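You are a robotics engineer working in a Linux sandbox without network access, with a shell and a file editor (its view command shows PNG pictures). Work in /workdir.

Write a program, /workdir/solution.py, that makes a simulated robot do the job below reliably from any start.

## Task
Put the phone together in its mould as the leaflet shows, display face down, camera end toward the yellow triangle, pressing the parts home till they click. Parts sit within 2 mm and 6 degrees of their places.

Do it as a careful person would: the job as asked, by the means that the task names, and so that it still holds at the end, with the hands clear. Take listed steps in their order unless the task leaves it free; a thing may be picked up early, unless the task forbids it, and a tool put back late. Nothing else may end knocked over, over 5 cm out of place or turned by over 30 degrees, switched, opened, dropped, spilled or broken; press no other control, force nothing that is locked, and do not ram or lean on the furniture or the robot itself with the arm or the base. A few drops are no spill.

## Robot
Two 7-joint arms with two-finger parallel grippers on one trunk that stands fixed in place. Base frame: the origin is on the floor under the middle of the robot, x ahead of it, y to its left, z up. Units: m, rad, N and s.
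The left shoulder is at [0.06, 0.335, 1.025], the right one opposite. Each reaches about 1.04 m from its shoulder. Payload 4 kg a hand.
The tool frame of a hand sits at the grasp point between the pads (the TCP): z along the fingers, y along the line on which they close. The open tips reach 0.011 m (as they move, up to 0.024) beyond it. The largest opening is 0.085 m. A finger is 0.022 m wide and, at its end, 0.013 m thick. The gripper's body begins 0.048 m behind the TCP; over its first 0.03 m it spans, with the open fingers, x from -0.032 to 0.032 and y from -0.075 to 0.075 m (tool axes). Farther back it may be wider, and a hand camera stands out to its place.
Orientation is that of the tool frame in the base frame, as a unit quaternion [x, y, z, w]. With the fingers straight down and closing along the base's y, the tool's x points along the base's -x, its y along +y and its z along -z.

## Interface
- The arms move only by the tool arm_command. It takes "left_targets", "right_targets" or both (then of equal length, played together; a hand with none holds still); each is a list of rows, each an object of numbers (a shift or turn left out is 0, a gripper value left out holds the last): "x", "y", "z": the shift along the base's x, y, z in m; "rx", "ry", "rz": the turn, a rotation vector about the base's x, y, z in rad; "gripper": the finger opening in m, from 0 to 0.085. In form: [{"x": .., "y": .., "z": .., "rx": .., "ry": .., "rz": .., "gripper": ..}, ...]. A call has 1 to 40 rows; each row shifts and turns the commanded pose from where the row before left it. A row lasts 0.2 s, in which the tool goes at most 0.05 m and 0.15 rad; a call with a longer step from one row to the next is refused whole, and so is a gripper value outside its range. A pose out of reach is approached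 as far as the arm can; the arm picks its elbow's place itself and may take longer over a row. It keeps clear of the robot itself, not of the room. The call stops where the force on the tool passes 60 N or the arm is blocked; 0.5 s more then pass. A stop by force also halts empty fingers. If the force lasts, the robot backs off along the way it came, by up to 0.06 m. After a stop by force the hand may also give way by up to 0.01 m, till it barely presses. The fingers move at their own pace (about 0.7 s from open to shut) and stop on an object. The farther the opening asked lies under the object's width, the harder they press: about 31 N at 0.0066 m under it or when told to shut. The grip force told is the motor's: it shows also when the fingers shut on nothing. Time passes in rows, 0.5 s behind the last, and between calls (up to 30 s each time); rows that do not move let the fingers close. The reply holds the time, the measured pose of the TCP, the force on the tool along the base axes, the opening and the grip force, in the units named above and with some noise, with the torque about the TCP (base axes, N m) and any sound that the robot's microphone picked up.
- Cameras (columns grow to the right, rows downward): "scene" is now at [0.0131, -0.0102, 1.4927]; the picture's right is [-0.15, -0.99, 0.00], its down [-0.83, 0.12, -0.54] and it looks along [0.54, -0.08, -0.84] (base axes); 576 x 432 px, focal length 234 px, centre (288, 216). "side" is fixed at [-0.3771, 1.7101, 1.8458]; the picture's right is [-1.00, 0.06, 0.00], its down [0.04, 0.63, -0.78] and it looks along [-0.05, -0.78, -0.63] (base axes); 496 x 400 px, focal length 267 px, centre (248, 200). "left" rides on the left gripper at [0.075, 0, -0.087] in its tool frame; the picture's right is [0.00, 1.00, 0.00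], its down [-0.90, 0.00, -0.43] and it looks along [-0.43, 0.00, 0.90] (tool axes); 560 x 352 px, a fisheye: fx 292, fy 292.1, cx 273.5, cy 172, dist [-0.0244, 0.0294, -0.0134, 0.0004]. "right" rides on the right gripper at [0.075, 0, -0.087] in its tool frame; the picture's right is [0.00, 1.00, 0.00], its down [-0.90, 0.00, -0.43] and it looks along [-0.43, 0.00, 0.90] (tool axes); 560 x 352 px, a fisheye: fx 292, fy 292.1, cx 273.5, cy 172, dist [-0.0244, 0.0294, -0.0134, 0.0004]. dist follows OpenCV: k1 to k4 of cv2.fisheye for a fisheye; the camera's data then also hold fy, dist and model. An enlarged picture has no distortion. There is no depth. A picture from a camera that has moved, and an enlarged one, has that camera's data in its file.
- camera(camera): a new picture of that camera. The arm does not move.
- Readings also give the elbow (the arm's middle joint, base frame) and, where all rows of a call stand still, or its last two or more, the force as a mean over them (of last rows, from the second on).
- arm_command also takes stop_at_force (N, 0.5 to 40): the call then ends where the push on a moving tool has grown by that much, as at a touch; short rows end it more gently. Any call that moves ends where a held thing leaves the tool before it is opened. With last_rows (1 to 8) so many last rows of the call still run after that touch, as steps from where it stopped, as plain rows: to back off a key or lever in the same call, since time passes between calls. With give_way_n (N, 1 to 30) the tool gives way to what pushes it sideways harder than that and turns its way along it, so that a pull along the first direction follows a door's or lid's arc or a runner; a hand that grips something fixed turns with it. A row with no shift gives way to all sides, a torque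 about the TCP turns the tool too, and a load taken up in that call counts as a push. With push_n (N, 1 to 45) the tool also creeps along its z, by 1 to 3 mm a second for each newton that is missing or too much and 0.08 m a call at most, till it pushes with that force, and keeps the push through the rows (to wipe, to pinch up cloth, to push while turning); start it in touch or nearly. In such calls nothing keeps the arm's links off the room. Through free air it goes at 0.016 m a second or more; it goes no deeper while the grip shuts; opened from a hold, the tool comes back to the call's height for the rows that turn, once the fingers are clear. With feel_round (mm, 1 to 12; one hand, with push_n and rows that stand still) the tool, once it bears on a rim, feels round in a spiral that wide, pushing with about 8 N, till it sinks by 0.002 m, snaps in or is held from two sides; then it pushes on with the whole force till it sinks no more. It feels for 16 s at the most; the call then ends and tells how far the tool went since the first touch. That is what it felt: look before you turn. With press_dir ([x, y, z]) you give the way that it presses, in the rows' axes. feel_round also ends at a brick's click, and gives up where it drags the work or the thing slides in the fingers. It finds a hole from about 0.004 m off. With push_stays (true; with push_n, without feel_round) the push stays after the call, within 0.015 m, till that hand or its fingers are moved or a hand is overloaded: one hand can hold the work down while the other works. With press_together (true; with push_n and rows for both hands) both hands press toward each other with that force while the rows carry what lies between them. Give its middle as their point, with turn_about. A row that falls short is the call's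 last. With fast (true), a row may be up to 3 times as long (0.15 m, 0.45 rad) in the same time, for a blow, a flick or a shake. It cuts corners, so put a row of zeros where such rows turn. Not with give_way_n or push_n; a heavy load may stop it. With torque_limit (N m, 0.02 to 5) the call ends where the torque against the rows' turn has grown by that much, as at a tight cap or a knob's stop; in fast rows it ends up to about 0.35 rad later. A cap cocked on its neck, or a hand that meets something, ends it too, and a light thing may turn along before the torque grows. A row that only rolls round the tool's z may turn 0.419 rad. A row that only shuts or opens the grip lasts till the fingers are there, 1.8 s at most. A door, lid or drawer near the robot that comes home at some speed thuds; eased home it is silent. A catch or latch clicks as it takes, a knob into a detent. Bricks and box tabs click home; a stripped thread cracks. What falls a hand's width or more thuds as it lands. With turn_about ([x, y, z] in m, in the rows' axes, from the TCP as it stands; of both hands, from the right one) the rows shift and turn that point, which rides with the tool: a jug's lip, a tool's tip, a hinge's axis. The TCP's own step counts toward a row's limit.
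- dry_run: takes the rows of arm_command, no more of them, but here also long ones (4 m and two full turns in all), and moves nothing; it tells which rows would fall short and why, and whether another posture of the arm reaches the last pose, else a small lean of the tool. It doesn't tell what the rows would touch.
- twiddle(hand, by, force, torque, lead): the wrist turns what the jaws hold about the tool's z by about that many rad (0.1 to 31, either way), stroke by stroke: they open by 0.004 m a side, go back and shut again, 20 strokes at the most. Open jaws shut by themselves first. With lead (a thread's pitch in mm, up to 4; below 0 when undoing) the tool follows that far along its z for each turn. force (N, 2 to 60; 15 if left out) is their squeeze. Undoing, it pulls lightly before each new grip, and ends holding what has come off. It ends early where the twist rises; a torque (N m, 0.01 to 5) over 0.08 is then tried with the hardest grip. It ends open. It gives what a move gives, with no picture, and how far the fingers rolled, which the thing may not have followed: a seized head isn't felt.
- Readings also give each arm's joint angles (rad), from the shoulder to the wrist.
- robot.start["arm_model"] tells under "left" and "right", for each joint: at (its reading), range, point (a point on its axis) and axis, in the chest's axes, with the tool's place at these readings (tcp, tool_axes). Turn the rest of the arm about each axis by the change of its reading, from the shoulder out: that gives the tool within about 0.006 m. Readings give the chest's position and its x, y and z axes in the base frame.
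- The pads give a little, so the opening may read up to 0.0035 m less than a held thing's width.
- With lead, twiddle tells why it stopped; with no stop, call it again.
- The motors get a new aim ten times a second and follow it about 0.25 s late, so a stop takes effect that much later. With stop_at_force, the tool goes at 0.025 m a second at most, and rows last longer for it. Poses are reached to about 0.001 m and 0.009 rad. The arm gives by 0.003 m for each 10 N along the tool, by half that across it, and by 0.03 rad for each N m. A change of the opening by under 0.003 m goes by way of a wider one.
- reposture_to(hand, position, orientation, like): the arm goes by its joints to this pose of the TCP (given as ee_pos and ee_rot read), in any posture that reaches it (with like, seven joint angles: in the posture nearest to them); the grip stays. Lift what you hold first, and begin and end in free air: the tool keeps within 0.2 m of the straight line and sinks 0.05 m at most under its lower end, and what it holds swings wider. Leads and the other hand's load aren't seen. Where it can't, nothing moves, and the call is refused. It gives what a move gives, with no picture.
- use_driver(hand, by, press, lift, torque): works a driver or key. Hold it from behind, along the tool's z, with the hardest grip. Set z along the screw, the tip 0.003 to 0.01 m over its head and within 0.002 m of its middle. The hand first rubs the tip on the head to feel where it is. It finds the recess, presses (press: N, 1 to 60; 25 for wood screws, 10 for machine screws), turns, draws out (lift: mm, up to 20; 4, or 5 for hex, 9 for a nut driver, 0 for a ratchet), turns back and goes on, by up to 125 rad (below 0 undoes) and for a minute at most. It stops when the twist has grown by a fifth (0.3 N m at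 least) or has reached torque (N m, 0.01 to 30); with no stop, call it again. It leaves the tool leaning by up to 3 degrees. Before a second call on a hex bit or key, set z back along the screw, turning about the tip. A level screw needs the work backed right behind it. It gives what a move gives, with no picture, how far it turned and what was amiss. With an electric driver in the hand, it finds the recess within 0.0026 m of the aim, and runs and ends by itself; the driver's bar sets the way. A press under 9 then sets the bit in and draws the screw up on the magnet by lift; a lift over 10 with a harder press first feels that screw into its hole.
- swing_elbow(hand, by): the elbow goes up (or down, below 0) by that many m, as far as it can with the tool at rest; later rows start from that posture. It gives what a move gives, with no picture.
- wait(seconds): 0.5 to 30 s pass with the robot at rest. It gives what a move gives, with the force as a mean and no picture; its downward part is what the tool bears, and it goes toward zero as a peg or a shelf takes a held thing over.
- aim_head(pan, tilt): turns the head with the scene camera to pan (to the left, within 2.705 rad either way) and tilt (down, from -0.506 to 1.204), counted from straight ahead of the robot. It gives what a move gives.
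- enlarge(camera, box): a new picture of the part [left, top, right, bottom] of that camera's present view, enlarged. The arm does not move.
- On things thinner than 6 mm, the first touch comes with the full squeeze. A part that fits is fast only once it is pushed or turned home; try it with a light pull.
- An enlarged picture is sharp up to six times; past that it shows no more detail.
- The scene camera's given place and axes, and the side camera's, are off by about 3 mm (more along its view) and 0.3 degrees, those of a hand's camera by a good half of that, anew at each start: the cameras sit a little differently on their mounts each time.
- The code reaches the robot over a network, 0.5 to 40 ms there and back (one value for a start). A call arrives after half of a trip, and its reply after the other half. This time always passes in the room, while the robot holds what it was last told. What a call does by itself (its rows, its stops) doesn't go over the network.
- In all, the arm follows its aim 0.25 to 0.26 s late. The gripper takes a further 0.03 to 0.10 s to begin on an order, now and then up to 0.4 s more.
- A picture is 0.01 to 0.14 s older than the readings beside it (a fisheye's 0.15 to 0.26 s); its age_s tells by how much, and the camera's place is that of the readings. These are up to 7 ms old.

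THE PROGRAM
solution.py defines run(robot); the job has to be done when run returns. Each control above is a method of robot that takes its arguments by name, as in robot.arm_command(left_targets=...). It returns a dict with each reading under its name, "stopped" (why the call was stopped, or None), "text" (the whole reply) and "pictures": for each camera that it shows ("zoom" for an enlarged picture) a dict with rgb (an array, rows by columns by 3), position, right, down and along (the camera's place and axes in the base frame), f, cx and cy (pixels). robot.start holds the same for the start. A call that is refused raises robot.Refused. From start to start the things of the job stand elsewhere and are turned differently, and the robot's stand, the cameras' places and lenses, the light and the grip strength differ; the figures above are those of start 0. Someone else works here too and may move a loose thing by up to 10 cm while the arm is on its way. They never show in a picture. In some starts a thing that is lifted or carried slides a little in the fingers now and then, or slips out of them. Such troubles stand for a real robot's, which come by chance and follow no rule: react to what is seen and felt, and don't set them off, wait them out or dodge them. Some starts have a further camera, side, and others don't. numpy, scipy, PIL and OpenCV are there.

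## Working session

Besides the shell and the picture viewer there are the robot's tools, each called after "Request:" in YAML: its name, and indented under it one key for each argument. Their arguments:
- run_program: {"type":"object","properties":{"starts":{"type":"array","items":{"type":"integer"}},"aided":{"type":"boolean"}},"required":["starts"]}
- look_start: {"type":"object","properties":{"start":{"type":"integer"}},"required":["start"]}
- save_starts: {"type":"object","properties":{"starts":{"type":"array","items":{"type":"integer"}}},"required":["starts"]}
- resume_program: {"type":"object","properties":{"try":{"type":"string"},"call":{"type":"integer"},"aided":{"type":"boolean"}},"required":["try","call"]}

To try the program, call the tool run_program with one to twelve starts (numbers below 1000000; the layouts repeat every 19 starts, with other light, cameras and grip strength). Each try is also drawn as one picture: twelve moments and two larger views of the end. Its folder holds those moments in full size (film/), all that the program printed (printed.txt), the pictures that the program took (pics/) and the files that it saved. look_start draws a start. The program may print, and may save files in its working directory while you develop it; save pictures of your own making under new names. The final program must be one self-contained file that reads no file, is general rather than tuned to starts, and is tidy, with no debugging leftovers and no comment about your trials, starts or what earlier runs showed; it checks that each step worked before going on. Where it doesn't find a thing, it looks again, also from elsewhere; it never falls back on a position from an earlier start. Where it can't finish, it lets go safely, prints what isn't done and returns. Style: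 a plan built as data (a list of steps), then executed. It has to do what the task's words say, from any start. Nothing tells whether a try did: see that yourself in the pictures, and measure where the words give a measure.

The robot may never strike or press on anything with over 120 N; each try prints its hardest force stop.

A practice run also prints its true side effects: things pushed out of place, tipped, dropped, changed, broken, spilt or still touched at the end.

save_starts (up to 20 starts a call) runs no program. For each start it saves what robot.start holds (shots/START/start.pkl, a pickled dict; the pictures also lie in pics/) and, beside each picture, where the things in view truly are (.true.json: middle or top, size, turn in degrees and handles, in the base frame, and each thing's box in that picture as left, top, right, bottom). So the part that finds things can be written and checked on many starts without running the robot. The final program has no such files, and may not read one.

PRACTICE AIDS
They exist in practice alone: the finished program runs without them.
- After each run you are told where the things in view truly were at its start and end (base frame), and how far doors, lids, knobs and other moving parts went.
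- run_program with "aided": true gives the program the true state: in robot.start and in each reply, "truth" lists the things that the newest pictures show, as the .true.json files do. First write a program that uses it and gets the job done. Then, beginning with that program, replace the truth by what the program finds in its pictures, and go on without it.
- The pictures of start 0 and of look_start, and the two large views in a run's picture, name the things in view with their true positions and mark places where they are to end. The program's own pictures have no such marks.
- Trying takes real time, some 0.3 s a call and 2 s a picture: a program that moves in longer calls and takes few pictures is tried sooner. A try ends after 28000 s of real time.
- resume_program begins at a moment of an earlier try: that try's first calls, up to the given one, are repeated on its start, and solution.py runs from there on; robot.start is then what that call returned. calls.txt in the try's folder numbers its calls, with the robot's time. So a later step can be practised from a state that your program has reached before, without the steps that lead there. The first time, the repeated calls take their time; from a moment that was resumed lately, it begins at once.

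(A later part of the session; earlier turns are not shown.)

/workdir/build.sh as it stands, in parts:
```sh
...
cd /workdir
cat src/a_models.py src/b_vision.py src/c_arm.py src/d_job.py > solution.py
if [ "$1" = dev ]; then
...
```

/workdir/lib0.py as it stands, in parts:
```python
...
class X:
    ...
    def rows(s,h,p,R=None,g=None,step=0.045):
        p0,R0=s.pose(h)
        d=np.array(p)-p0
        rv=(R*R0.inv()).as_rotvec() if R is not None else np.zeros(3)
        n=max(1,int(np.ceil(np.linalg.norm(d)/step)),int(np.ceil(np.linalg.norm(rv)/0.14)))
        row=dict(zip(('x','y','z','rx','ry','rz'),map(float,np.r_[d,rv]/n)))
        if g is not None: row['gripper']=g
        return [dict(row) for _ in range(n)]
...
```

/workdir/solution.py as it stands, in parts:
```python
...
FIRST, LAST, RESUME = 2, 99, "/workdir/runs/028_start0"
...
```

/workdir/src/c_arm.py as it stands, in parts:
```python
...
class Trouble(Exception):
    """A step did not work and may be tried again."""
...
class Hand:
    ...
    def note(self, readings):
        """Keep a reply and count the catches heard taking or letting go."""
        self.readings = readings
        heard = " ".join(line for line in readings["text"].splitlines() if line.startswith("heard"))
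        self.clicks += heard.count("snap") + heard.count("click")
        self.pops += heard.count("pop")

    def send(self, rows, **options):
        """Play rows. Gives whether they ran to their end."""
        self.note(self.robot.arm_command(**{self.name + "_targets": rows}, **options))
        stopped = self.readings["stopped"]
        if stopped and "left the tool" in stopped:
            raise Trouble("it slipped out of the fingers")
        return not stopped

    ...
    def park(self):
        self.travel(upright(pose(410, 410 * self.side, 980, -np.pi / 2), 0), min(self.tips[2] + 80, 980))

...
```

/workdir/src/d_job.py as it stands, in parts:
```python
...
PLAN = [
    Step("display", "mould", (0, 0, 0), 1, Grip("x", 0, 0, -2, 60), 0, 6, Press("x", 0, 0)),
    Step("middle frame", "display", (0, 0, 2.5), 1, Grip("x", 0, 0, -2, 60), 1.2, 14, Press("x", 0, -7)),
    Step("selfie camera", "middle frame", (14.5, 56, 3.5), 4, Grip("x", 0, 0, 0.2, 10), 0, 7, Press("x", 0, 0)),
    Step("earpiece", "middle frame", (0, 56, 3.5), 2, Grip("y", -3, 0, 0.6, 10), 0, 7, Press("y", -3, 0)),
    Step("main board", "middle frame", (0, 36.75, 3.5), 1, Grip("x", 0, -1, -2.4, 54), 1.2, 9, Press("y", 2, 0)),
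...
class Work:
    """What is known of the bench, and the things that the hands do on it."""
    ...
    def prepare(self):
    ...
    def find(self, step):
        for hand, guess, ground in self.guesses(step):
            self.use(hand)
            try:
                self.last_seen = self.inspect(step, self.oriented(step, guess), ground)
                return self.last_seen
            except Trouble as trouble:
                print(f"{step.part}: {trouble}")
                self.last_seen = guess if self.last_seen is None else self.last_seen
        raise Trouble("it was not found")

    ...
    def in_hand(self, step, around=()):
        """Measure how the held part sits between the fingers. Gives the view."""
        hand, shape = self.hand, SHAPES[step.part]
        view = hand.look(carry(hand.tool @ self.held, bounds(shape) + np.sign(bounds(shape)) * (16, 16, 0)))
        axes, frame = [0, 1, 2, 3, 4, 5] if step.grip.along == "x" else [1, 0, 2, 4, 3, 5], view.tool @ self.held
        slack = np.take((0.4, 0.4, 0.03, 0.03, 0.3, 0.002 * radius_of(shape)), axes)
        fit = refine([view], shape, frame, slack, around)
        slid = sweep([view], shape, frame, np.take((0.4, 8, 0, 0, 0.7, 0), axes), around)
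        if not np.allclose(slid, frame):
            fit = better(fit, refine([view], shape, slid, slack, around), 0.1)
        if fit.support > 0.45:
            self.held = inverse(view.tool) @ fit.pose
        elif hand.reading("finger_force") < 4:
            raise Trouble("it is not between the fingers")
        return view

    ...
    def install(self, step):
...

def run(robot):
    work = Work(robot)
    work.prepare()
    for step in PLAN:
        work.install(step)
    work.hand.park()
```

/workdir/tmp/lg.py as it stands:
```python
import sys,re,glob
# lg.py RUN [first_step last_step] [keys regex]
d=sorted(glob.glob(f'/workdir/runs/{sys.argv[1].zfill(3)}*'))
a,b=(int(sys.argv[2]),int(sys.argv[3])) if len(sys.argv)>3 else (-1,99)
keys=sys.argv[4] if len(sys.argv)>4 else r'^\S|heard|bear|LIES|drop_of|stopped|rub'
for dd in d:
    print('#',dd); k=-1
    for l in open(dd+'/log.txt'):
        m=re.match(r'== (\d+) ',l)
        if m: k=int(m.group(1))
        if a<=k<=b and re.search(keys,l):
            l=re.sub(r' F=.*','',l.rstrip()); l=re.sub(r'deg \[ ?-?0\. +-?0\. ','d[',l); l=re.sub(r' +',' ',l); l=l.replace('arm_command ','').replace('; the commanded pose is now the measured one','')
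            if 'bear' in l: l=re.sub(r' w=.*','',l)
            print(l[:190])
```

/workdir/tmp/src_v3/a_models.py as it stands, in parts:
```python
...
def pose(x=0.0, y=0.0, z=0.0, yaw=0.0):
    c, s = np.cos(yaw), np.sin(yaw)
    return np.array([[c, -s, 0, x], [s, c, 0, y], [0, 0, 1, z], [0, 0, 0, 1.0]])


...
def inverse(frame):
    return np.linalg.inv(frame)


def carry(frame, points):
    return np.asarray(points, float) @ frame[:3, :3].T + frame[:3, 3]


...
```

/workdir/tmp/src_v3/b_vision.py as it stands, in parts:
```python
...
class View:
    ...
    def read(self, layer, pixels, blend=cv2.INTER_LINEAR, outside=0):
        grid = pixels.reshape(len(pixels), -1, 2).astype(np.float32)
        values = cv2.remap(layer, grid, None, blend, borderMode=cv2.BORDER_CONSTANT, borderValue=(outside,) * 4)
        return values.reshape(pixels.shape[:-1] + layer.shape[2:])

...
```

View /workdir/runs/033_start0/film.png

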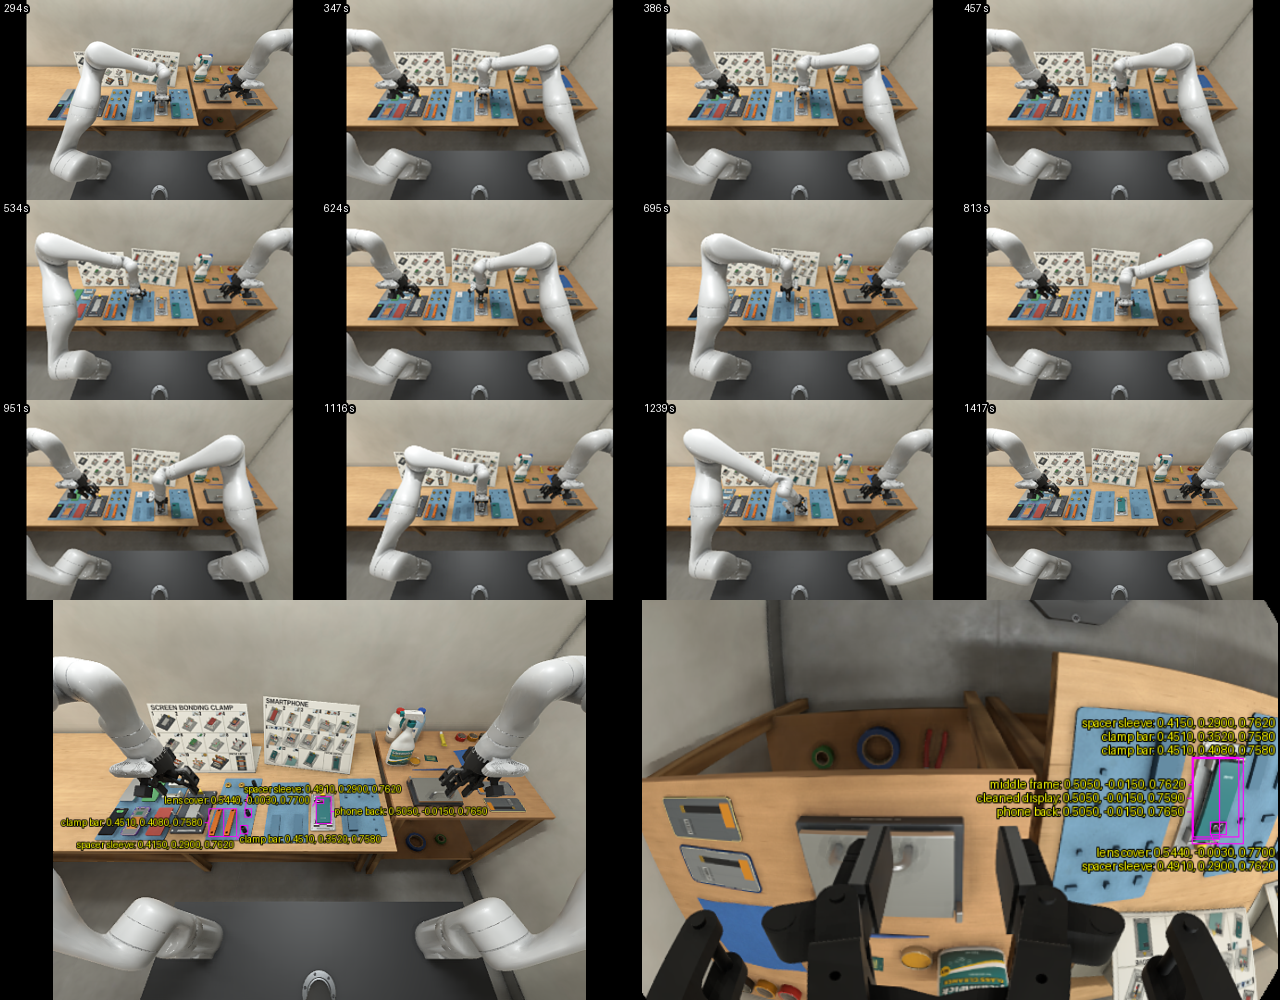

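```bash
cd /workdir && cp -r src tmp/src_v4
python3 tmp/lg.py 33 3 3 '.' | sed -n '16,50p' | cut -c1-150; python3 tmp/lg.py 33 12 14 '.' | cut -c1-150
```

```text
 [336] drop_of(0): 3.28
 [343] settle(6): 0.0 miss [ 0.26 -0.15 -0.32] [ 1. -1. -1.] tips [-1.6 55.99 7.82] w=10.5 gf=18.7
 ov22 in_hand earpiece s=0.98 at [ 1.17 56.34 7.2 ] deg [-0.43 0.02 0.38] moved [-0. -0. -0.]
 ov23 register middle frame s=0.91 at [0.46 0.68 2.5 ] d[ 0.44] moved [-0.01 0.19 0. ]
 [345] drop_of(0): 3.28
 [347] settle(2): 0.0 miss [-0.12 -0.05 -0.22] [-0. 1. 1.] tips [-1.59 56.56 7.72] w=9.8 gf=18.0
 ov24 in_hand earpiece s=0.98 at [ 1.08 56.92 7. ] deg [-0.2 0.08 0.39] moved [ 0.01 0.01 -0. ]
 ov25 register middle frame s=0.91 at [0.56 0.69 2.5 ] d[ 0.44] moved [0.1 0.02 0. ]
 [350] grip(1): tips [-1.59 56.66 7.71] w=11.6 gf=0.1
 [353] grip(1): tips [-2.23 56.8 19.04] w=0.0 gf=25.3
 [359] settle(5): 0.0 miss [-0.09 -0.55 0.21] [ 0. -3. -2.] tips [-3.43 56.76 10.44] w=0.0 gf=24.3
 [364] bear(5): clicks 0 9.6/2 9.5/3 9.4/6 9.2/6 9.0/8 tips [-3.59 56.86 9.04]
 [365] press(14): PROUD 1.54
 ov26 register middle frame s=0.84 at [0.72 0.68 2.5 ] d[ 0.44] moved [ 0.16 -0.02 0. ]
 ov27 examine earpiece s=0.98 at [ 0.75 56.7 4.58] deg [ 0.43 -8.37 0.22] moved [-0.09 0. 0.1 ]
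 [371] examine(6): LIES [0.46 0.02 1.08] deg [ 0.4 -8.37 -0.22]
 [379] settle(6): 0.0 miss [ 0.16 -0.08 0.08] [-0. 3. 1.] tips [-2.33 56.5 5.92] w=12.8 gf=0.1
 [380] grip(1): tips [-2.53 56.8 7.15] w=8.1 gf=0.0
 [382] drag(2): tips [-3.29 56.86 7.45] w=8.1 gf=0.1
 [383] grip(1): tips [-4.4 56.97 6.21] w=11.9 gf=0.1
 [384] centre(13): CENTRED
 [387] grip(1): tips [-2.53 57.2 19.34] w=0.0 gf=25.0
 [389] settle(1): 0.0 miss [-0.21 -0.08 0.31] [ 1. 1. -2.] tips [-2.79 56.86 10.34] w=0.0 gf=25.0
 [395] bear(6): clicks 0 9.1/0 8.1/-0 7.4/3 7.3/4 7.2/6 7.0/8 tips [-3.4 57.27 7.04]
 [396] press(12): PROUD -0.45
 ov28 register middle frame s=0.85 at [0.66 0.71 2.5 ] d[ 0.38] moved [-0.06 0.03 0. ]
 ov29 examine earpiece s=0.99 at [ 0.16 56.26 3.5 ] deg [-0.04 -0.49 0.29] moved [ 0.24 -0.03 0. ]
 [399] examine(3): LIES [-0.14 -0.44 0. ] deg [-0.04 -0.49 -0.09]
 TRUTH [('earpiece', [0.561, -0.015, 0.764], -90.0, 0, [0.762, 0.766])]
== done earpiece calls 86 real 136s
# /workdir/runs/033_start0
== 12 battery (call 806)
 likeliest [(0.82, (-191, 117)), (0.55, (-195, -38)), (0.35, (58, -16)), (0.34, (59, 64))] 2s
 ov133 locate battery s=0.82 at [-191.42 117.79 -5. ] d[ 0.7] moved [0.13 0.13 0. ]
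 score 0.89
 ov134 locate battery s=0.92 at [-191.45 118.06 -5. ] d[ 0.69] moved [-0.03 0.26 0. ]
 score 0.83
 tri z -4.7 gap 0.2
 ov135 inspect battery s=0.87 at [-191.4 117.68 -4.5 ] d[ 0.73] moved [ 0.05 -0.2 0.16]
 ov136 inspect battery s=0.92 at [-191.45 118.06 -5. ] d[ 0.69] moved [-0.05 0.11 0. ]
 [820] settle(3): 0.0 miss [-0.08 -0.22 -0.22] [-2. -0. 1.] tips [-191.67 118.14 -3.2 ] w=48.9 gf=0.0
 [821] grip(1): tips [-191.62 118.14 -3.68] w=44.0 gf=14.8
 [823] ['stopped in row 4 (left hand): the held thing left the tool']
battery: it slipped out of the fingers
 likeliest [(0.83, (-190, 118)), (0.79, (-190, 118)), (0.77, (-190, 118)), (0.64, (-190, 118)), (0.59, (-147, 131))] 7s
 ov137 locate battery s=0.93 at [-190.47 119.09 -5. ] d[ 1.03] moved [-0.21 0.08 0. ]
 score 0.88
 ov138 locate battery s=0.95 at [-190.45 119.34 -5. ] d[ 1.06] moved [0.03 0.25 0. ]
 score 0.80
 tri z -4.6 gap 0.2
 ov139 inspect battery s=0.89 at [-190.43 119.02 -4.54] d[ 1.05] moved [ 0.02 -0.12 0.08]
 ov140 inspect battery s=0.92 at [-190.4 119.09 -4.75] deg [ 0.41 -0.54 0.94] moved [ 0.05 -0.05 0.26]
 ov141 inspect battery s=0.95 at [-190.45 119.34 -5. ] d[ 1.06] moved [-0.02 0.07 0. ]
 [841] settle(3): 0.0 miss [-0.35 0.23 -0.32] [ 0. -2. -1.] tips [-190.22 119.7 -2.97] w=49.6 gf=0.0
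 [842] grip(1): tips [-190.32 119.69 -3.68] w=44.0 gf=14.9
 ov142 in_hand battery s=0.67 at [-191.08 118.9 22.4 ] deg [0. 0.51 1.07] moved [-0.36 0.06 0. ]
 ov143 in_hand battery s=0.67 at [-191.09 118.89 22.4 ] deg [0. 0.49 1.07] moved [0.02 0.45 0. ]
 ov144 in_hand battery s=0.81 at [ 0.14 -7.7 12.51] deg [-0.33 0.58 0.05] moved [-0.02 -0.12 0.01]
 ov145 in_hand battery s=0.91 at [ 0.14 -7.79 12.52] deg [-0.32 0.46 0.06] moved [-0.01 0.2 0.01]
 ov146 register middle frame s=0.56 at [-0.33 0.95 2.5 ] d[ 0.07] moved [-0.1 0.06 0. ]
 [850] drop_of(0): 1.80
 [856] settle(5): 0.0 miss [ 0.16 0.27 -0.21] [-0. 2. 0.] tips [ 0.32 -6.11 7.22] w=44.0 gf=14.5
 ov147 in_hand battery s=0.81 at [-0.2 -6.5 5.82] deg [0.26 0.74 0.07] moved [0. 0.15 0.01]
 ov148 register middle frame s=0.55 at [0.09 0.17 2.5 ] d[ 0.17] moved [0.02 0.02 0. ]
 [858] drop_of(0): 1.80
 [863] settle(5): 0.0 miss [ 0.01 -0.07 0.28] [-0. -1. 2.] tips [ 0.42 -6.9 6.72] w=44.0 gf=14.2
 ov149 in_hand battery s=0.81 at [ 0.07 -7.25 5.52] deg [-0.08 0.58 0.08] moved [-0.02 -0.01 0.01]
 ov150 in_hand battery s=0.82 at [ 0.07 -7.29 5.53] deg [-0.07 0.58 0.08] moved [-0.01 0.36 0.01]
 ov151 register middle frame s=0.59 at [0.15 0.36 2.5 ] d[ 0.16] moved [ 0.06 -0.21 0. ]
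 [866] grip(1): tips [ 0.56 -6.9 6.98] w=45.1 gf=0.1
 [870] grip(1): tips [-5.18 -6.05 20.91] w=0.0 gf=25.0
 [872] settle(1): 0.0 miss [-0.31 -0.4 0.29] [-2. 2. 2.] tips [-5.23 -6.74 11.01] w=0.0 gf=25.1
 [874] ['heard: snap']
 [876] bear(4): clicks 1 9.8/-0 8.2/1 7.9/3 7.9/4 tips [-5.13 -7.1 7.91]
 [877] press(10): PROUD -0.32
 ov152 register middle frame s=0.57 at [0.28 0.29 2.5 ] d[ 0.21] moved [ 0.13 -0.07 0. ]
 ov153 examine battery s=0.86 at [ 0.11 -6.82 3.9 ] deg [-0.09 -0.01 0.04] moved [-0.06 0.22 0. ]
 [880] examine(3): LIES [-0.19 0.29 0. ] deg [-0.09 -0.01 -0.17]
 TRUTH [('small battery', [0.497, -0.015, 0.764], -90.0, 0, [0.762, 0.766])]
== done battery calls 74 real 185s
== 13 link cable (call 880)
 likeliest [(0.84, (-101, 119)), (0.64, (-202, -43)), (0.44, (207, -65)), (0.39, (204, 157))] 2s
 ov154 locate link cable s=0.96 at [-101.25 118.16 -5. ] d[ 0.57] moved [ 0.07 0.1 -0. ]
 score 0.71
 ov155 locate link cable s=0.93 at [-101. 118.33 -5. ] d[ 0.58] moved [-0.15 -0.23 -0. ]
 score 0.77
 tri z -4.3 gap 0.1
 ov156 inspect link cable s=0.94 at [-101.09 118.16 -4.66] d[ 0.57] moved [-0.09 0.15 -0.31]
 ov157 inspect link cable s=0.93 at [-101. 118.33 -5. ] d[ 0.58] moved [ 0.09 0. -0. ]
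 [890] settle(2): 0.0 miss [ 0.3 -0.27 0.11] [-2. -2. 3.] tips [-101.27 118.03 -5.88] w=15.4 gf=0.2
 [891] grip(1): tips [-101.27 118.03 -5.71] w=11.0 gf=15.1
 ov158 in_hand link cable s=0.95 at [-101.63 119.92 24.4 ] deg [-0. 0.05 0.41] moved [-0.36 0.5 0. ]
 ov159 in_hand link cable s=0.94 at [-101.67 119.96 24.4 ] deg [-0. 0.07 0.43] moved [0.01 0.13 0. ]
 ov160 in_hand link cable s=0.88 at [11.5 -7.11 14.6 ] deg [ 0. -0.33 -0.09] moved [ 0. -0.01 0. ]
 ov161 register middle frame s=0.57 at [-0.09 0.15 2.5 ] d[ 0.03] moved [ 0.03 -0.13 0. ]
 [899] drop_of(0): 3.71
 [906] settle(6): 0.0 miss [-0.09 -0.11 0.21] [ 8. -2. 2.] tips [10.01 -8.03 8.59] w=11.0 gf=15.8
 ov162 in_hand link cable s=0.82 at [ 9.42 -6.95 9.6 ] deg [-0.11 0.22 -0.13] moved [ 0. -0. 0.]
 ov163 register middle frame s=0.63 at [ 0.06 -0.21 2.5 ] d[-0.] moved [0.15 0.03 0. ]
 [908] drop_of(0): 3.71
 [911] settle(3): 0.0 miss [-0.1 -0. 0.11] [ 2. 0. -2.] tips [10.26 -8.39 8.69] w=11.0 gf=15.3
 ov164 in_hand link cable s=0.85 at [ 9.97 -7.51 9.6 ] deg [0. 0.08 0.09] moved [ 0.06 -0. 0. ]
 ov165 register middle frame s=0.64 at [0.12 0.15 2.5 ] d[ 0.22] moved [ 0.06 -0.04 -0. ]
 [914] grip(1): tips [10.26 -8.29 8.89] w=12.8 gf=0.0
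 [918] grip(1): tips [10.16 -7.79 21.71] w=0.1 gf=24.4
 [921] settle(2): 0.0 miss [ 0.23 0.02 -0.11] [-0. 4. 1.] tips [10.01 -7.54 12.31] w=0.1 gf=24.5
 [924] ['heard: snap']
 [925] bear(4): clicks 1 11.1/-0 9.8/0 8.5/2 8.4/4 tips [10.26 -6.99 8.41]
 [926] press(11): PROUD -0.72
 ov166 register middle frame s=0.69 at [-0.01 0.05 2.5 ] d[ -0.08] moved [-0.14 -0.1 0. ]
 ov167 examine link cable s=0.85 at [ 9.87 -7.35 5.8 ] deg [-0.01 -0. 0.14] moved [-0.13 -0.04 -0. ]
 [929] examine(3): LIES [ 0.04 0.11 -0. ] deg [-0.01 -0. 0.22]
 TRUTH [('link cable', [0.497, -0.025, 0.765], -90.0, 0, [0.764, 0.767])]
== done link cable calls 49 real 92s
== 14 back (call 929)
 SURVEY 934
 SURVEY 938
 SURVEY 941
 SURVEY 944
 SURVEY 948
 SURVEY 952
 SURVEY 955
 SURVEY 958
 likeliest [(0.58, (120, -41)), (0.28, (113, 90)), (0.23, (-96, 62)), (0.22, (-97, 59))] 3s
 ov168 locate back s=0.39 at [117.2 -42.19 -5. ] d[ 1.34] moved [ 0.15 -1.25 -0. ]
 score 0.64
 ov169 locate back s=0.65 at [116.96 -42.5 -5. ] d[ 1.68] moved [-3.4 -0.91 -0. ]
 score 0.55
 tri z -5.1 gap 0.4
 ov170 inspect back s=0.60 at [116.97 -42.06 -5.49] d[ 1.51] moved [ 0.02 0.38 -0.39]
 ov171 inspect back s=0.60 at [116.97 -42.05 -5.48] deg [-0.06 0.01 1.52] moved [ 0.02 -0.01 0.02]
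 ov172 inspect back s=0.68 at [116.78 -42.62 -5. ] d[ 1.32] moved [-0.2 -0.26 -0. ]
 [975] settle(6): 0.0 miss [-0.43 -0.06 -0.2 ] [-4. -0. -1.] tips [116.72 -42.19 -1.6 ] w=64.8 gf=0.1
 [976] grip(1): tips [116.82 -42.19 -2.86] w=60.2 gf=14.6
 ov173 in_hand back s=0.57 at [115.63 -41.84 22.3 ] deg [0. 0.14 1.35] moved [-0.29 0.28 0. ]
 ov174 in_hand back s=0.68 at [115.6 -41.33 22.3 ] deg [-0. 0.16 1.36] moved [ 0.1 -0. -0. ]
 ov175 in_hand back s=0.75 at [ 0.38 -0.13 11.88] deg [-0.24 0.34 -0.13] moved [-0.06 -0.13 -0.02]
 ov176 register middle frame s=0.00 at [-0.01 0.05 2.5 ] d[ -0.08] moved [0. 0. 0.]
 [984] drop_of(0): 1.80
 [995] settle(10): 0.0 miss [-0.22 -0.26 0.32] [-4. 6. 1.] tips [0.09 0.04 7.14] w=60.2 gf=15.1
 ov177 in_hand back s=0.84 at [-0.45 0.18 4.97] deg [ 0.34 0.43 -0.14] moved [ 0.03 -0.1 -0.01]
 ov178 register middle frame s=0.00 at [-0.01 0.05 2.5 ] d[ -0.08] moved [0. 0. 0.]
 [997] drop_of(0): 1.80
 [1000] settle(3): 0.0 miss [0.03 0.17 0.03] [-4. -2. -3.] tips [ 0.49 -0.12 7.44] w=60.2 gf=14.9
 ov179 in_hand back s=0.81 at [-0.06 -0.38 5.46] deg [-0.12 0.61 0.01] moved [-0.01 0.01 -0.01]
 ov180 register middle frame s=0.00 at [-0.01 0.05 2.5 ] d[ -0.08] moved [0. 0. 0.]
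 [1002] drop_of(0): 1.80
 [1013] settle(11): 0.0 miss [0.24 0.01 0.14] [4. 2. 0.] tips [ 0.34 -0.34 7.34] w=60.2 gf=15.4
 ov181 in_hand back s=0.81 at [ 0.03 -0.28 5.25] deg [ 0.11 0.29 -0.1 ] moved [ 0.03 0.02 -0.01]
 ov182 register middle frame s=0.00 at [-0.01 0.05 2.5 ] d[ -0.08] moved [0. 0. 0.]
 [1016] grip(1): tips [-0.21 -0.24 8.58] w=61.6 gf=0.1
 [1020] grip(1): tips [ 0.56 0.18 22.14] w=0.0 gf=25.0
 [1028] settle(7): 0.0 miss [-0.73 0.09 0.26] [-4. -2. 0.] tips [ 0.07 0.78 13.14] w=0.0 gf=24.9
 [1032] ['heard: snap']
 [1032] bear(4): clicks 1 12.0/1 11.8/3 11.6/5 10.6/6 tips [-0.07 1.18 10.64]
 [1033] press(16): PROUD 0.35
 ov183 register middle frame s=0.00 at [-0.01 0.05 2.5 ] d[ -0.08] moved [0. 0. 0.]
 ov184 examine back s=0.74 at [-0.41 0.15 3.5 ] deg [ 0.05 -0.01 0.22] moved [-0.02 -0.27 0. ]
 [1036] examine(3): LIES [-0.4 0.1 0. ] deg [ 0.05 -0.01 0.31]
 TRUTH [('phone back', [0.505, -0.015, 0.765], -90.0, 0, [0.762, 0.769])]
== done back calls 107 real 254s
```

```bash
cd /workdir && rm -f tmp/m.png; python3 - <<'E'
import re,cv2,numpy as np
cs=[int(x) for x in re.findall(r'SURVEY (\d+)',open('runs/033_start0/log.txt').read())]
ims=[cv2.resize(cv2.imread(f'runs/033_start0/v{c:04d}.png')[::-1,::-1],(420,420),interpolation=cv2.INTER_AREA) for c in cs]
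cv2.imwrite('tmp/m.png',np.vstack([np.hstack(ims[:4]),np.hstack(ims[4:])]))
E
```

```text
(no output)
```

View /workdir/tmp/m.png

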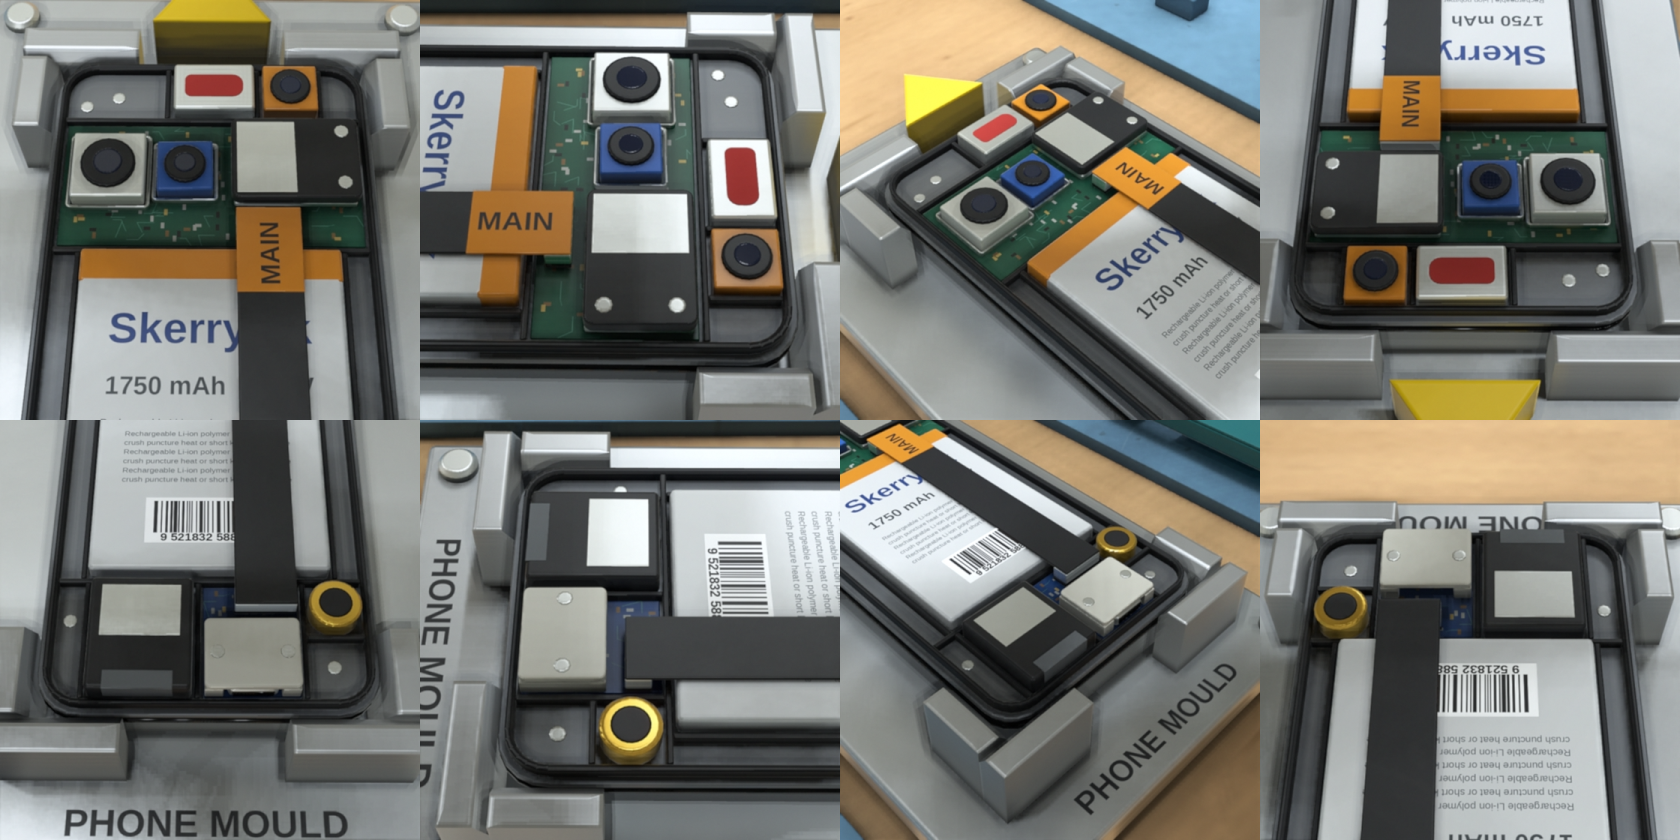

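```bash
cd /workdir && python3 - <<'E'
p='src/c_arm.py'; s=open(p).read()
s=s.replace('''        """Play rows. Gives whether they ran to their end."""
        self.note(self.robot.arm_command(**{self.name + "_targets": rows}, **options))
''','''        """Play rows. Gives whether they ran to their end."""
        try:
            self.note(self.robot.arm_command(**{self.name + "_targets": rows}, **options))
        except self.robot.Refused as refusal:
            raise Trouble(f"a move was refused: {refusal}") from refusal
''')
open(p,'w').write(s)
p='src/d_job.py'; s=open(p).read()
s=s.replace('''        if fit.support > 0.45:
            self.play[step.host] = inverse(self.mould) @ fit.pose @ inverse(pose(*seat))
''','''        play = inverse(self.mould) @ fit.pose @ inverse(pose(*seat))
        if fit.support > 0.45 and np.abs(carry(play, seat) - seat).max() < 1.6:
            self.play[step.host] = play
''')
a=s.index('def run(robot):')
s=s[:a]+'''def run(robot):
    work = Work(robot)
    try:
        work.prepare()
        for step in PLAN:
            work.install(step)
    except (Trouble, robot.Refused) as trouble:
        print(f"Stopped: {trouble}.")
    work.hand.park()
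    missing = [step.part for step in PLAN if step.part not in work.built]
    print("Not put in: " + ", ".join(missing) if missing else "The phone is put together.")
'''
s=s.replace("raise Trouble(\"it was not found\")","raise Trouble(f\"the {step.part} was not found\")")
open(p,'w').write(s)
E
./build.sh dev 0 99
```

```text
1268 solution.py
```

Request:
run_program:
  starts: [1,2]
  aided: true

```text
start 1: the program ran to its end; ended at 1419 s after 1060 calls; force stops 0; side effects: none; picture: runs/034_start1/film.png
truly, at the start (base frame, m): cleaned display middle [0.519, 0.181, 0.754], turned -93.0 degrees; earpiece middle [0.47, -0.229, 0.755], turned -84.0 degrees; selfie camera middle [0.518, -0.224, 0.755], turned -84.0 degrees; vibration motor middle [0.566, -0.219, 0.755], turned -84.0 degrees; middle frame middle [0.514, 0.092, 0.755], turned -93.0 degrees; main board middle [0.629, 0.175, 0.754], turned -93.0 degrees; board cover middle [0.623, 0.085, 0.754], turned -93.0 degrees; small battery middle [0.703, 0.171, 0.755], turned -93.0 degrees; link cable middle [0.697, 0.081, 0.755], turned -93.0 degrees; phone back middle [0.505, -0.135, 0.756], turned -84.0 degrees; charging board middle [0.622, -0.109, 0.755], turned -84.0 degrees; main camera middle [0.629, -0.167, 0.755], turned -84.0 degrees; wide camera middle [0.635, -0.224, 0.755], turned -84.0 degrees; loudspeaker middle [0.686, -0.102, 0.755], turned -84.0 degrees; port cover middle [0.692, -0.16, 0.755], turned -84.0 degrees; lens cover middle [0.698, -0.218, 0.754], turned -84.0 degrees
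truly, at the end (base frame, m): cleaned display middle [0.555, -0.015, 0.759], turned -90.0 degrees; earpiece middle [0.611, -0.016, 0.764], turned -90.0 degrees; selfie camera middle [0.61, -0.03, 0.764], turned -90.0 degrees; vibration motor middle [0.51, -0.038, 0.764], turned -104.0 degrees; middle frame middle [0.555, -0.015, 0.762], turned -90.0 degrees; main board middle [0.591, -0.015, 0.763], turned -90.0 degrees; board cover middle [0.595, -0.03, 0.766], turned -90.0 degrees; small battery middle [0.547, -0.015, 0.764], turned -90.0 degrees; link cable middle [0.697, 0.081, 0.755], turned -93.0 degrees; phone back middle [0.505, -0.135, 0.756], turned -84.0 degrees; charging board middle [0.504, -0.023, 0.764], turned -91.0 degrees; main camera middle [0.593, 0.003, 0.765], turned -90.0 degrees; wide camera middle [0.593, -0.011, 0.765], turned -90.0 degrees; loudspeaker middle [0.504, -0.003, 0.764], turned -91.0 degrees; port cover middle [0.5, -0.022, 0.765], turned -90.0 degrees; lens cover middle [0.698, -0.218, 0.754], turned -84.0 degrees
link cable: the arm does not reach there
link cable: the arm does not reach there
link cable: the arm does not reach there
link cable: the arm does not reach there
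link cable: its edges do not fit the pictures
link cable: the arm does not reach there
link cable: the views of it do not agree
link cable: its edges do not fit the pictures
link cable: the views of it do not agree
link cable: its edges do not fit the pictures
link cable: it is not where it was seen
Stopped: the link cable was not found.
Not put in: link cable, back, lens cover
== done link cable calls 96 real 619s

start 2: the program ran to its end; ended at 1145 s after 915 calls; force stops 0; side effects: none; picture: runs/034_start2/film.png
truly, at the start (base frame, m): cleaned display middle [0.508, 0.195, 0.754], turned -87.0 degrees; earpiece middle [0.473, -0.221, 0.755], turned -93.0 degrees; selfie camera middle [0.521, -0.223, 0.755], turned -93.0 degrees; middle frame middle [0.512, 0.105, 0.755], turned -87.0 degrees; main board middle [0.618, 0.2, 0.754], turned -87.0 degrees; board cover middle [0.622, 0.11, 0.754], turned -87.0 degrees; small battery middle [0.692, 0.203, 0.755], turned -87.0 degrees; link cable middle [0.696, 0.113, 0.755], turned -87.0 degrees; phone back middle [0.521, -0.133, 0.756], turned -93.0 degrees; charging board middle [0.641, -0.125, 0.755], turned -93.0 degrees; main camera middle [0.639, -0.183, 0.755], turned -93.0 degrees; port cover middle [0.702, -0.186, 0.755], turned -93.0 degrees; lens cover middle [0.7, -0.244, 0.754], turned -93.0 degrees; spacer sleeve middle [0.465, 0.29, 0.762], turned -90.0 degrees; large parts board middle [0.588, 0.153, 0.748], turned -87.0 degrees; spacer sleeve middle [0.541, 0.29, 0.762], turned -90.0 degrees
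truly, at the end (base frame, m): cleaned display middle [0.555, -0.015, 0.759], turned -90.0 degrees; earpiece middle [0.611, -0.015, 0.764], turned -90.0 degrees; selfie camera middle [0.611, -0.029, 0.764], turned -90.0 degrees; middle frame middle [0.555, -0.015, 0.762], turned -90.0 degrees; main board middle [0.592, -0.015, 0.763], turned -90.0 degrees; board cover middle [0.595, -0.03, 0.766], turned -90.0 degrees; small battery middle [0.548, -0.015, 0.764], turned -90.0 degrees; link cable middle [0.548, -0.025, 0.765], turned -90.0 degrees; phone back middle [0.555, -0.015, 0.765], turned -90.0 degrees; charging board middle [0.505, -0.022, 0.764], turned -90.0 degrees; main camera middle [0.594, 0.004, 0.765], turned -90.0 degrees; port cover middle [0.501, -0.022, 0.765], turned -90.0 degrees; lens cover middle [0.594, -0.003, 0.77], turned -90.0 degrees; clamp bar middle [0.501, 0.408, 0.758], turned -90.0 degrees; clamp bar middle [0.501, 0.352, 0.758], turned -90.0 degrees; spacer sleeve middle [0.465, 0.29, 0.762], turned -90.0 degrees
truly, parts that move: press lid turns from 0 (shut) to 105 (open) degrees: -0 at the start, -0 to -0 on the way, -0 at the end; glass cleaner trigger turns from 0 (shut) to 20 (open) degrees: -0 at the start, -0 to -0 on the way, -0 at the end
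The phone is put together.
== done lens cover calls 47 real 79s
```

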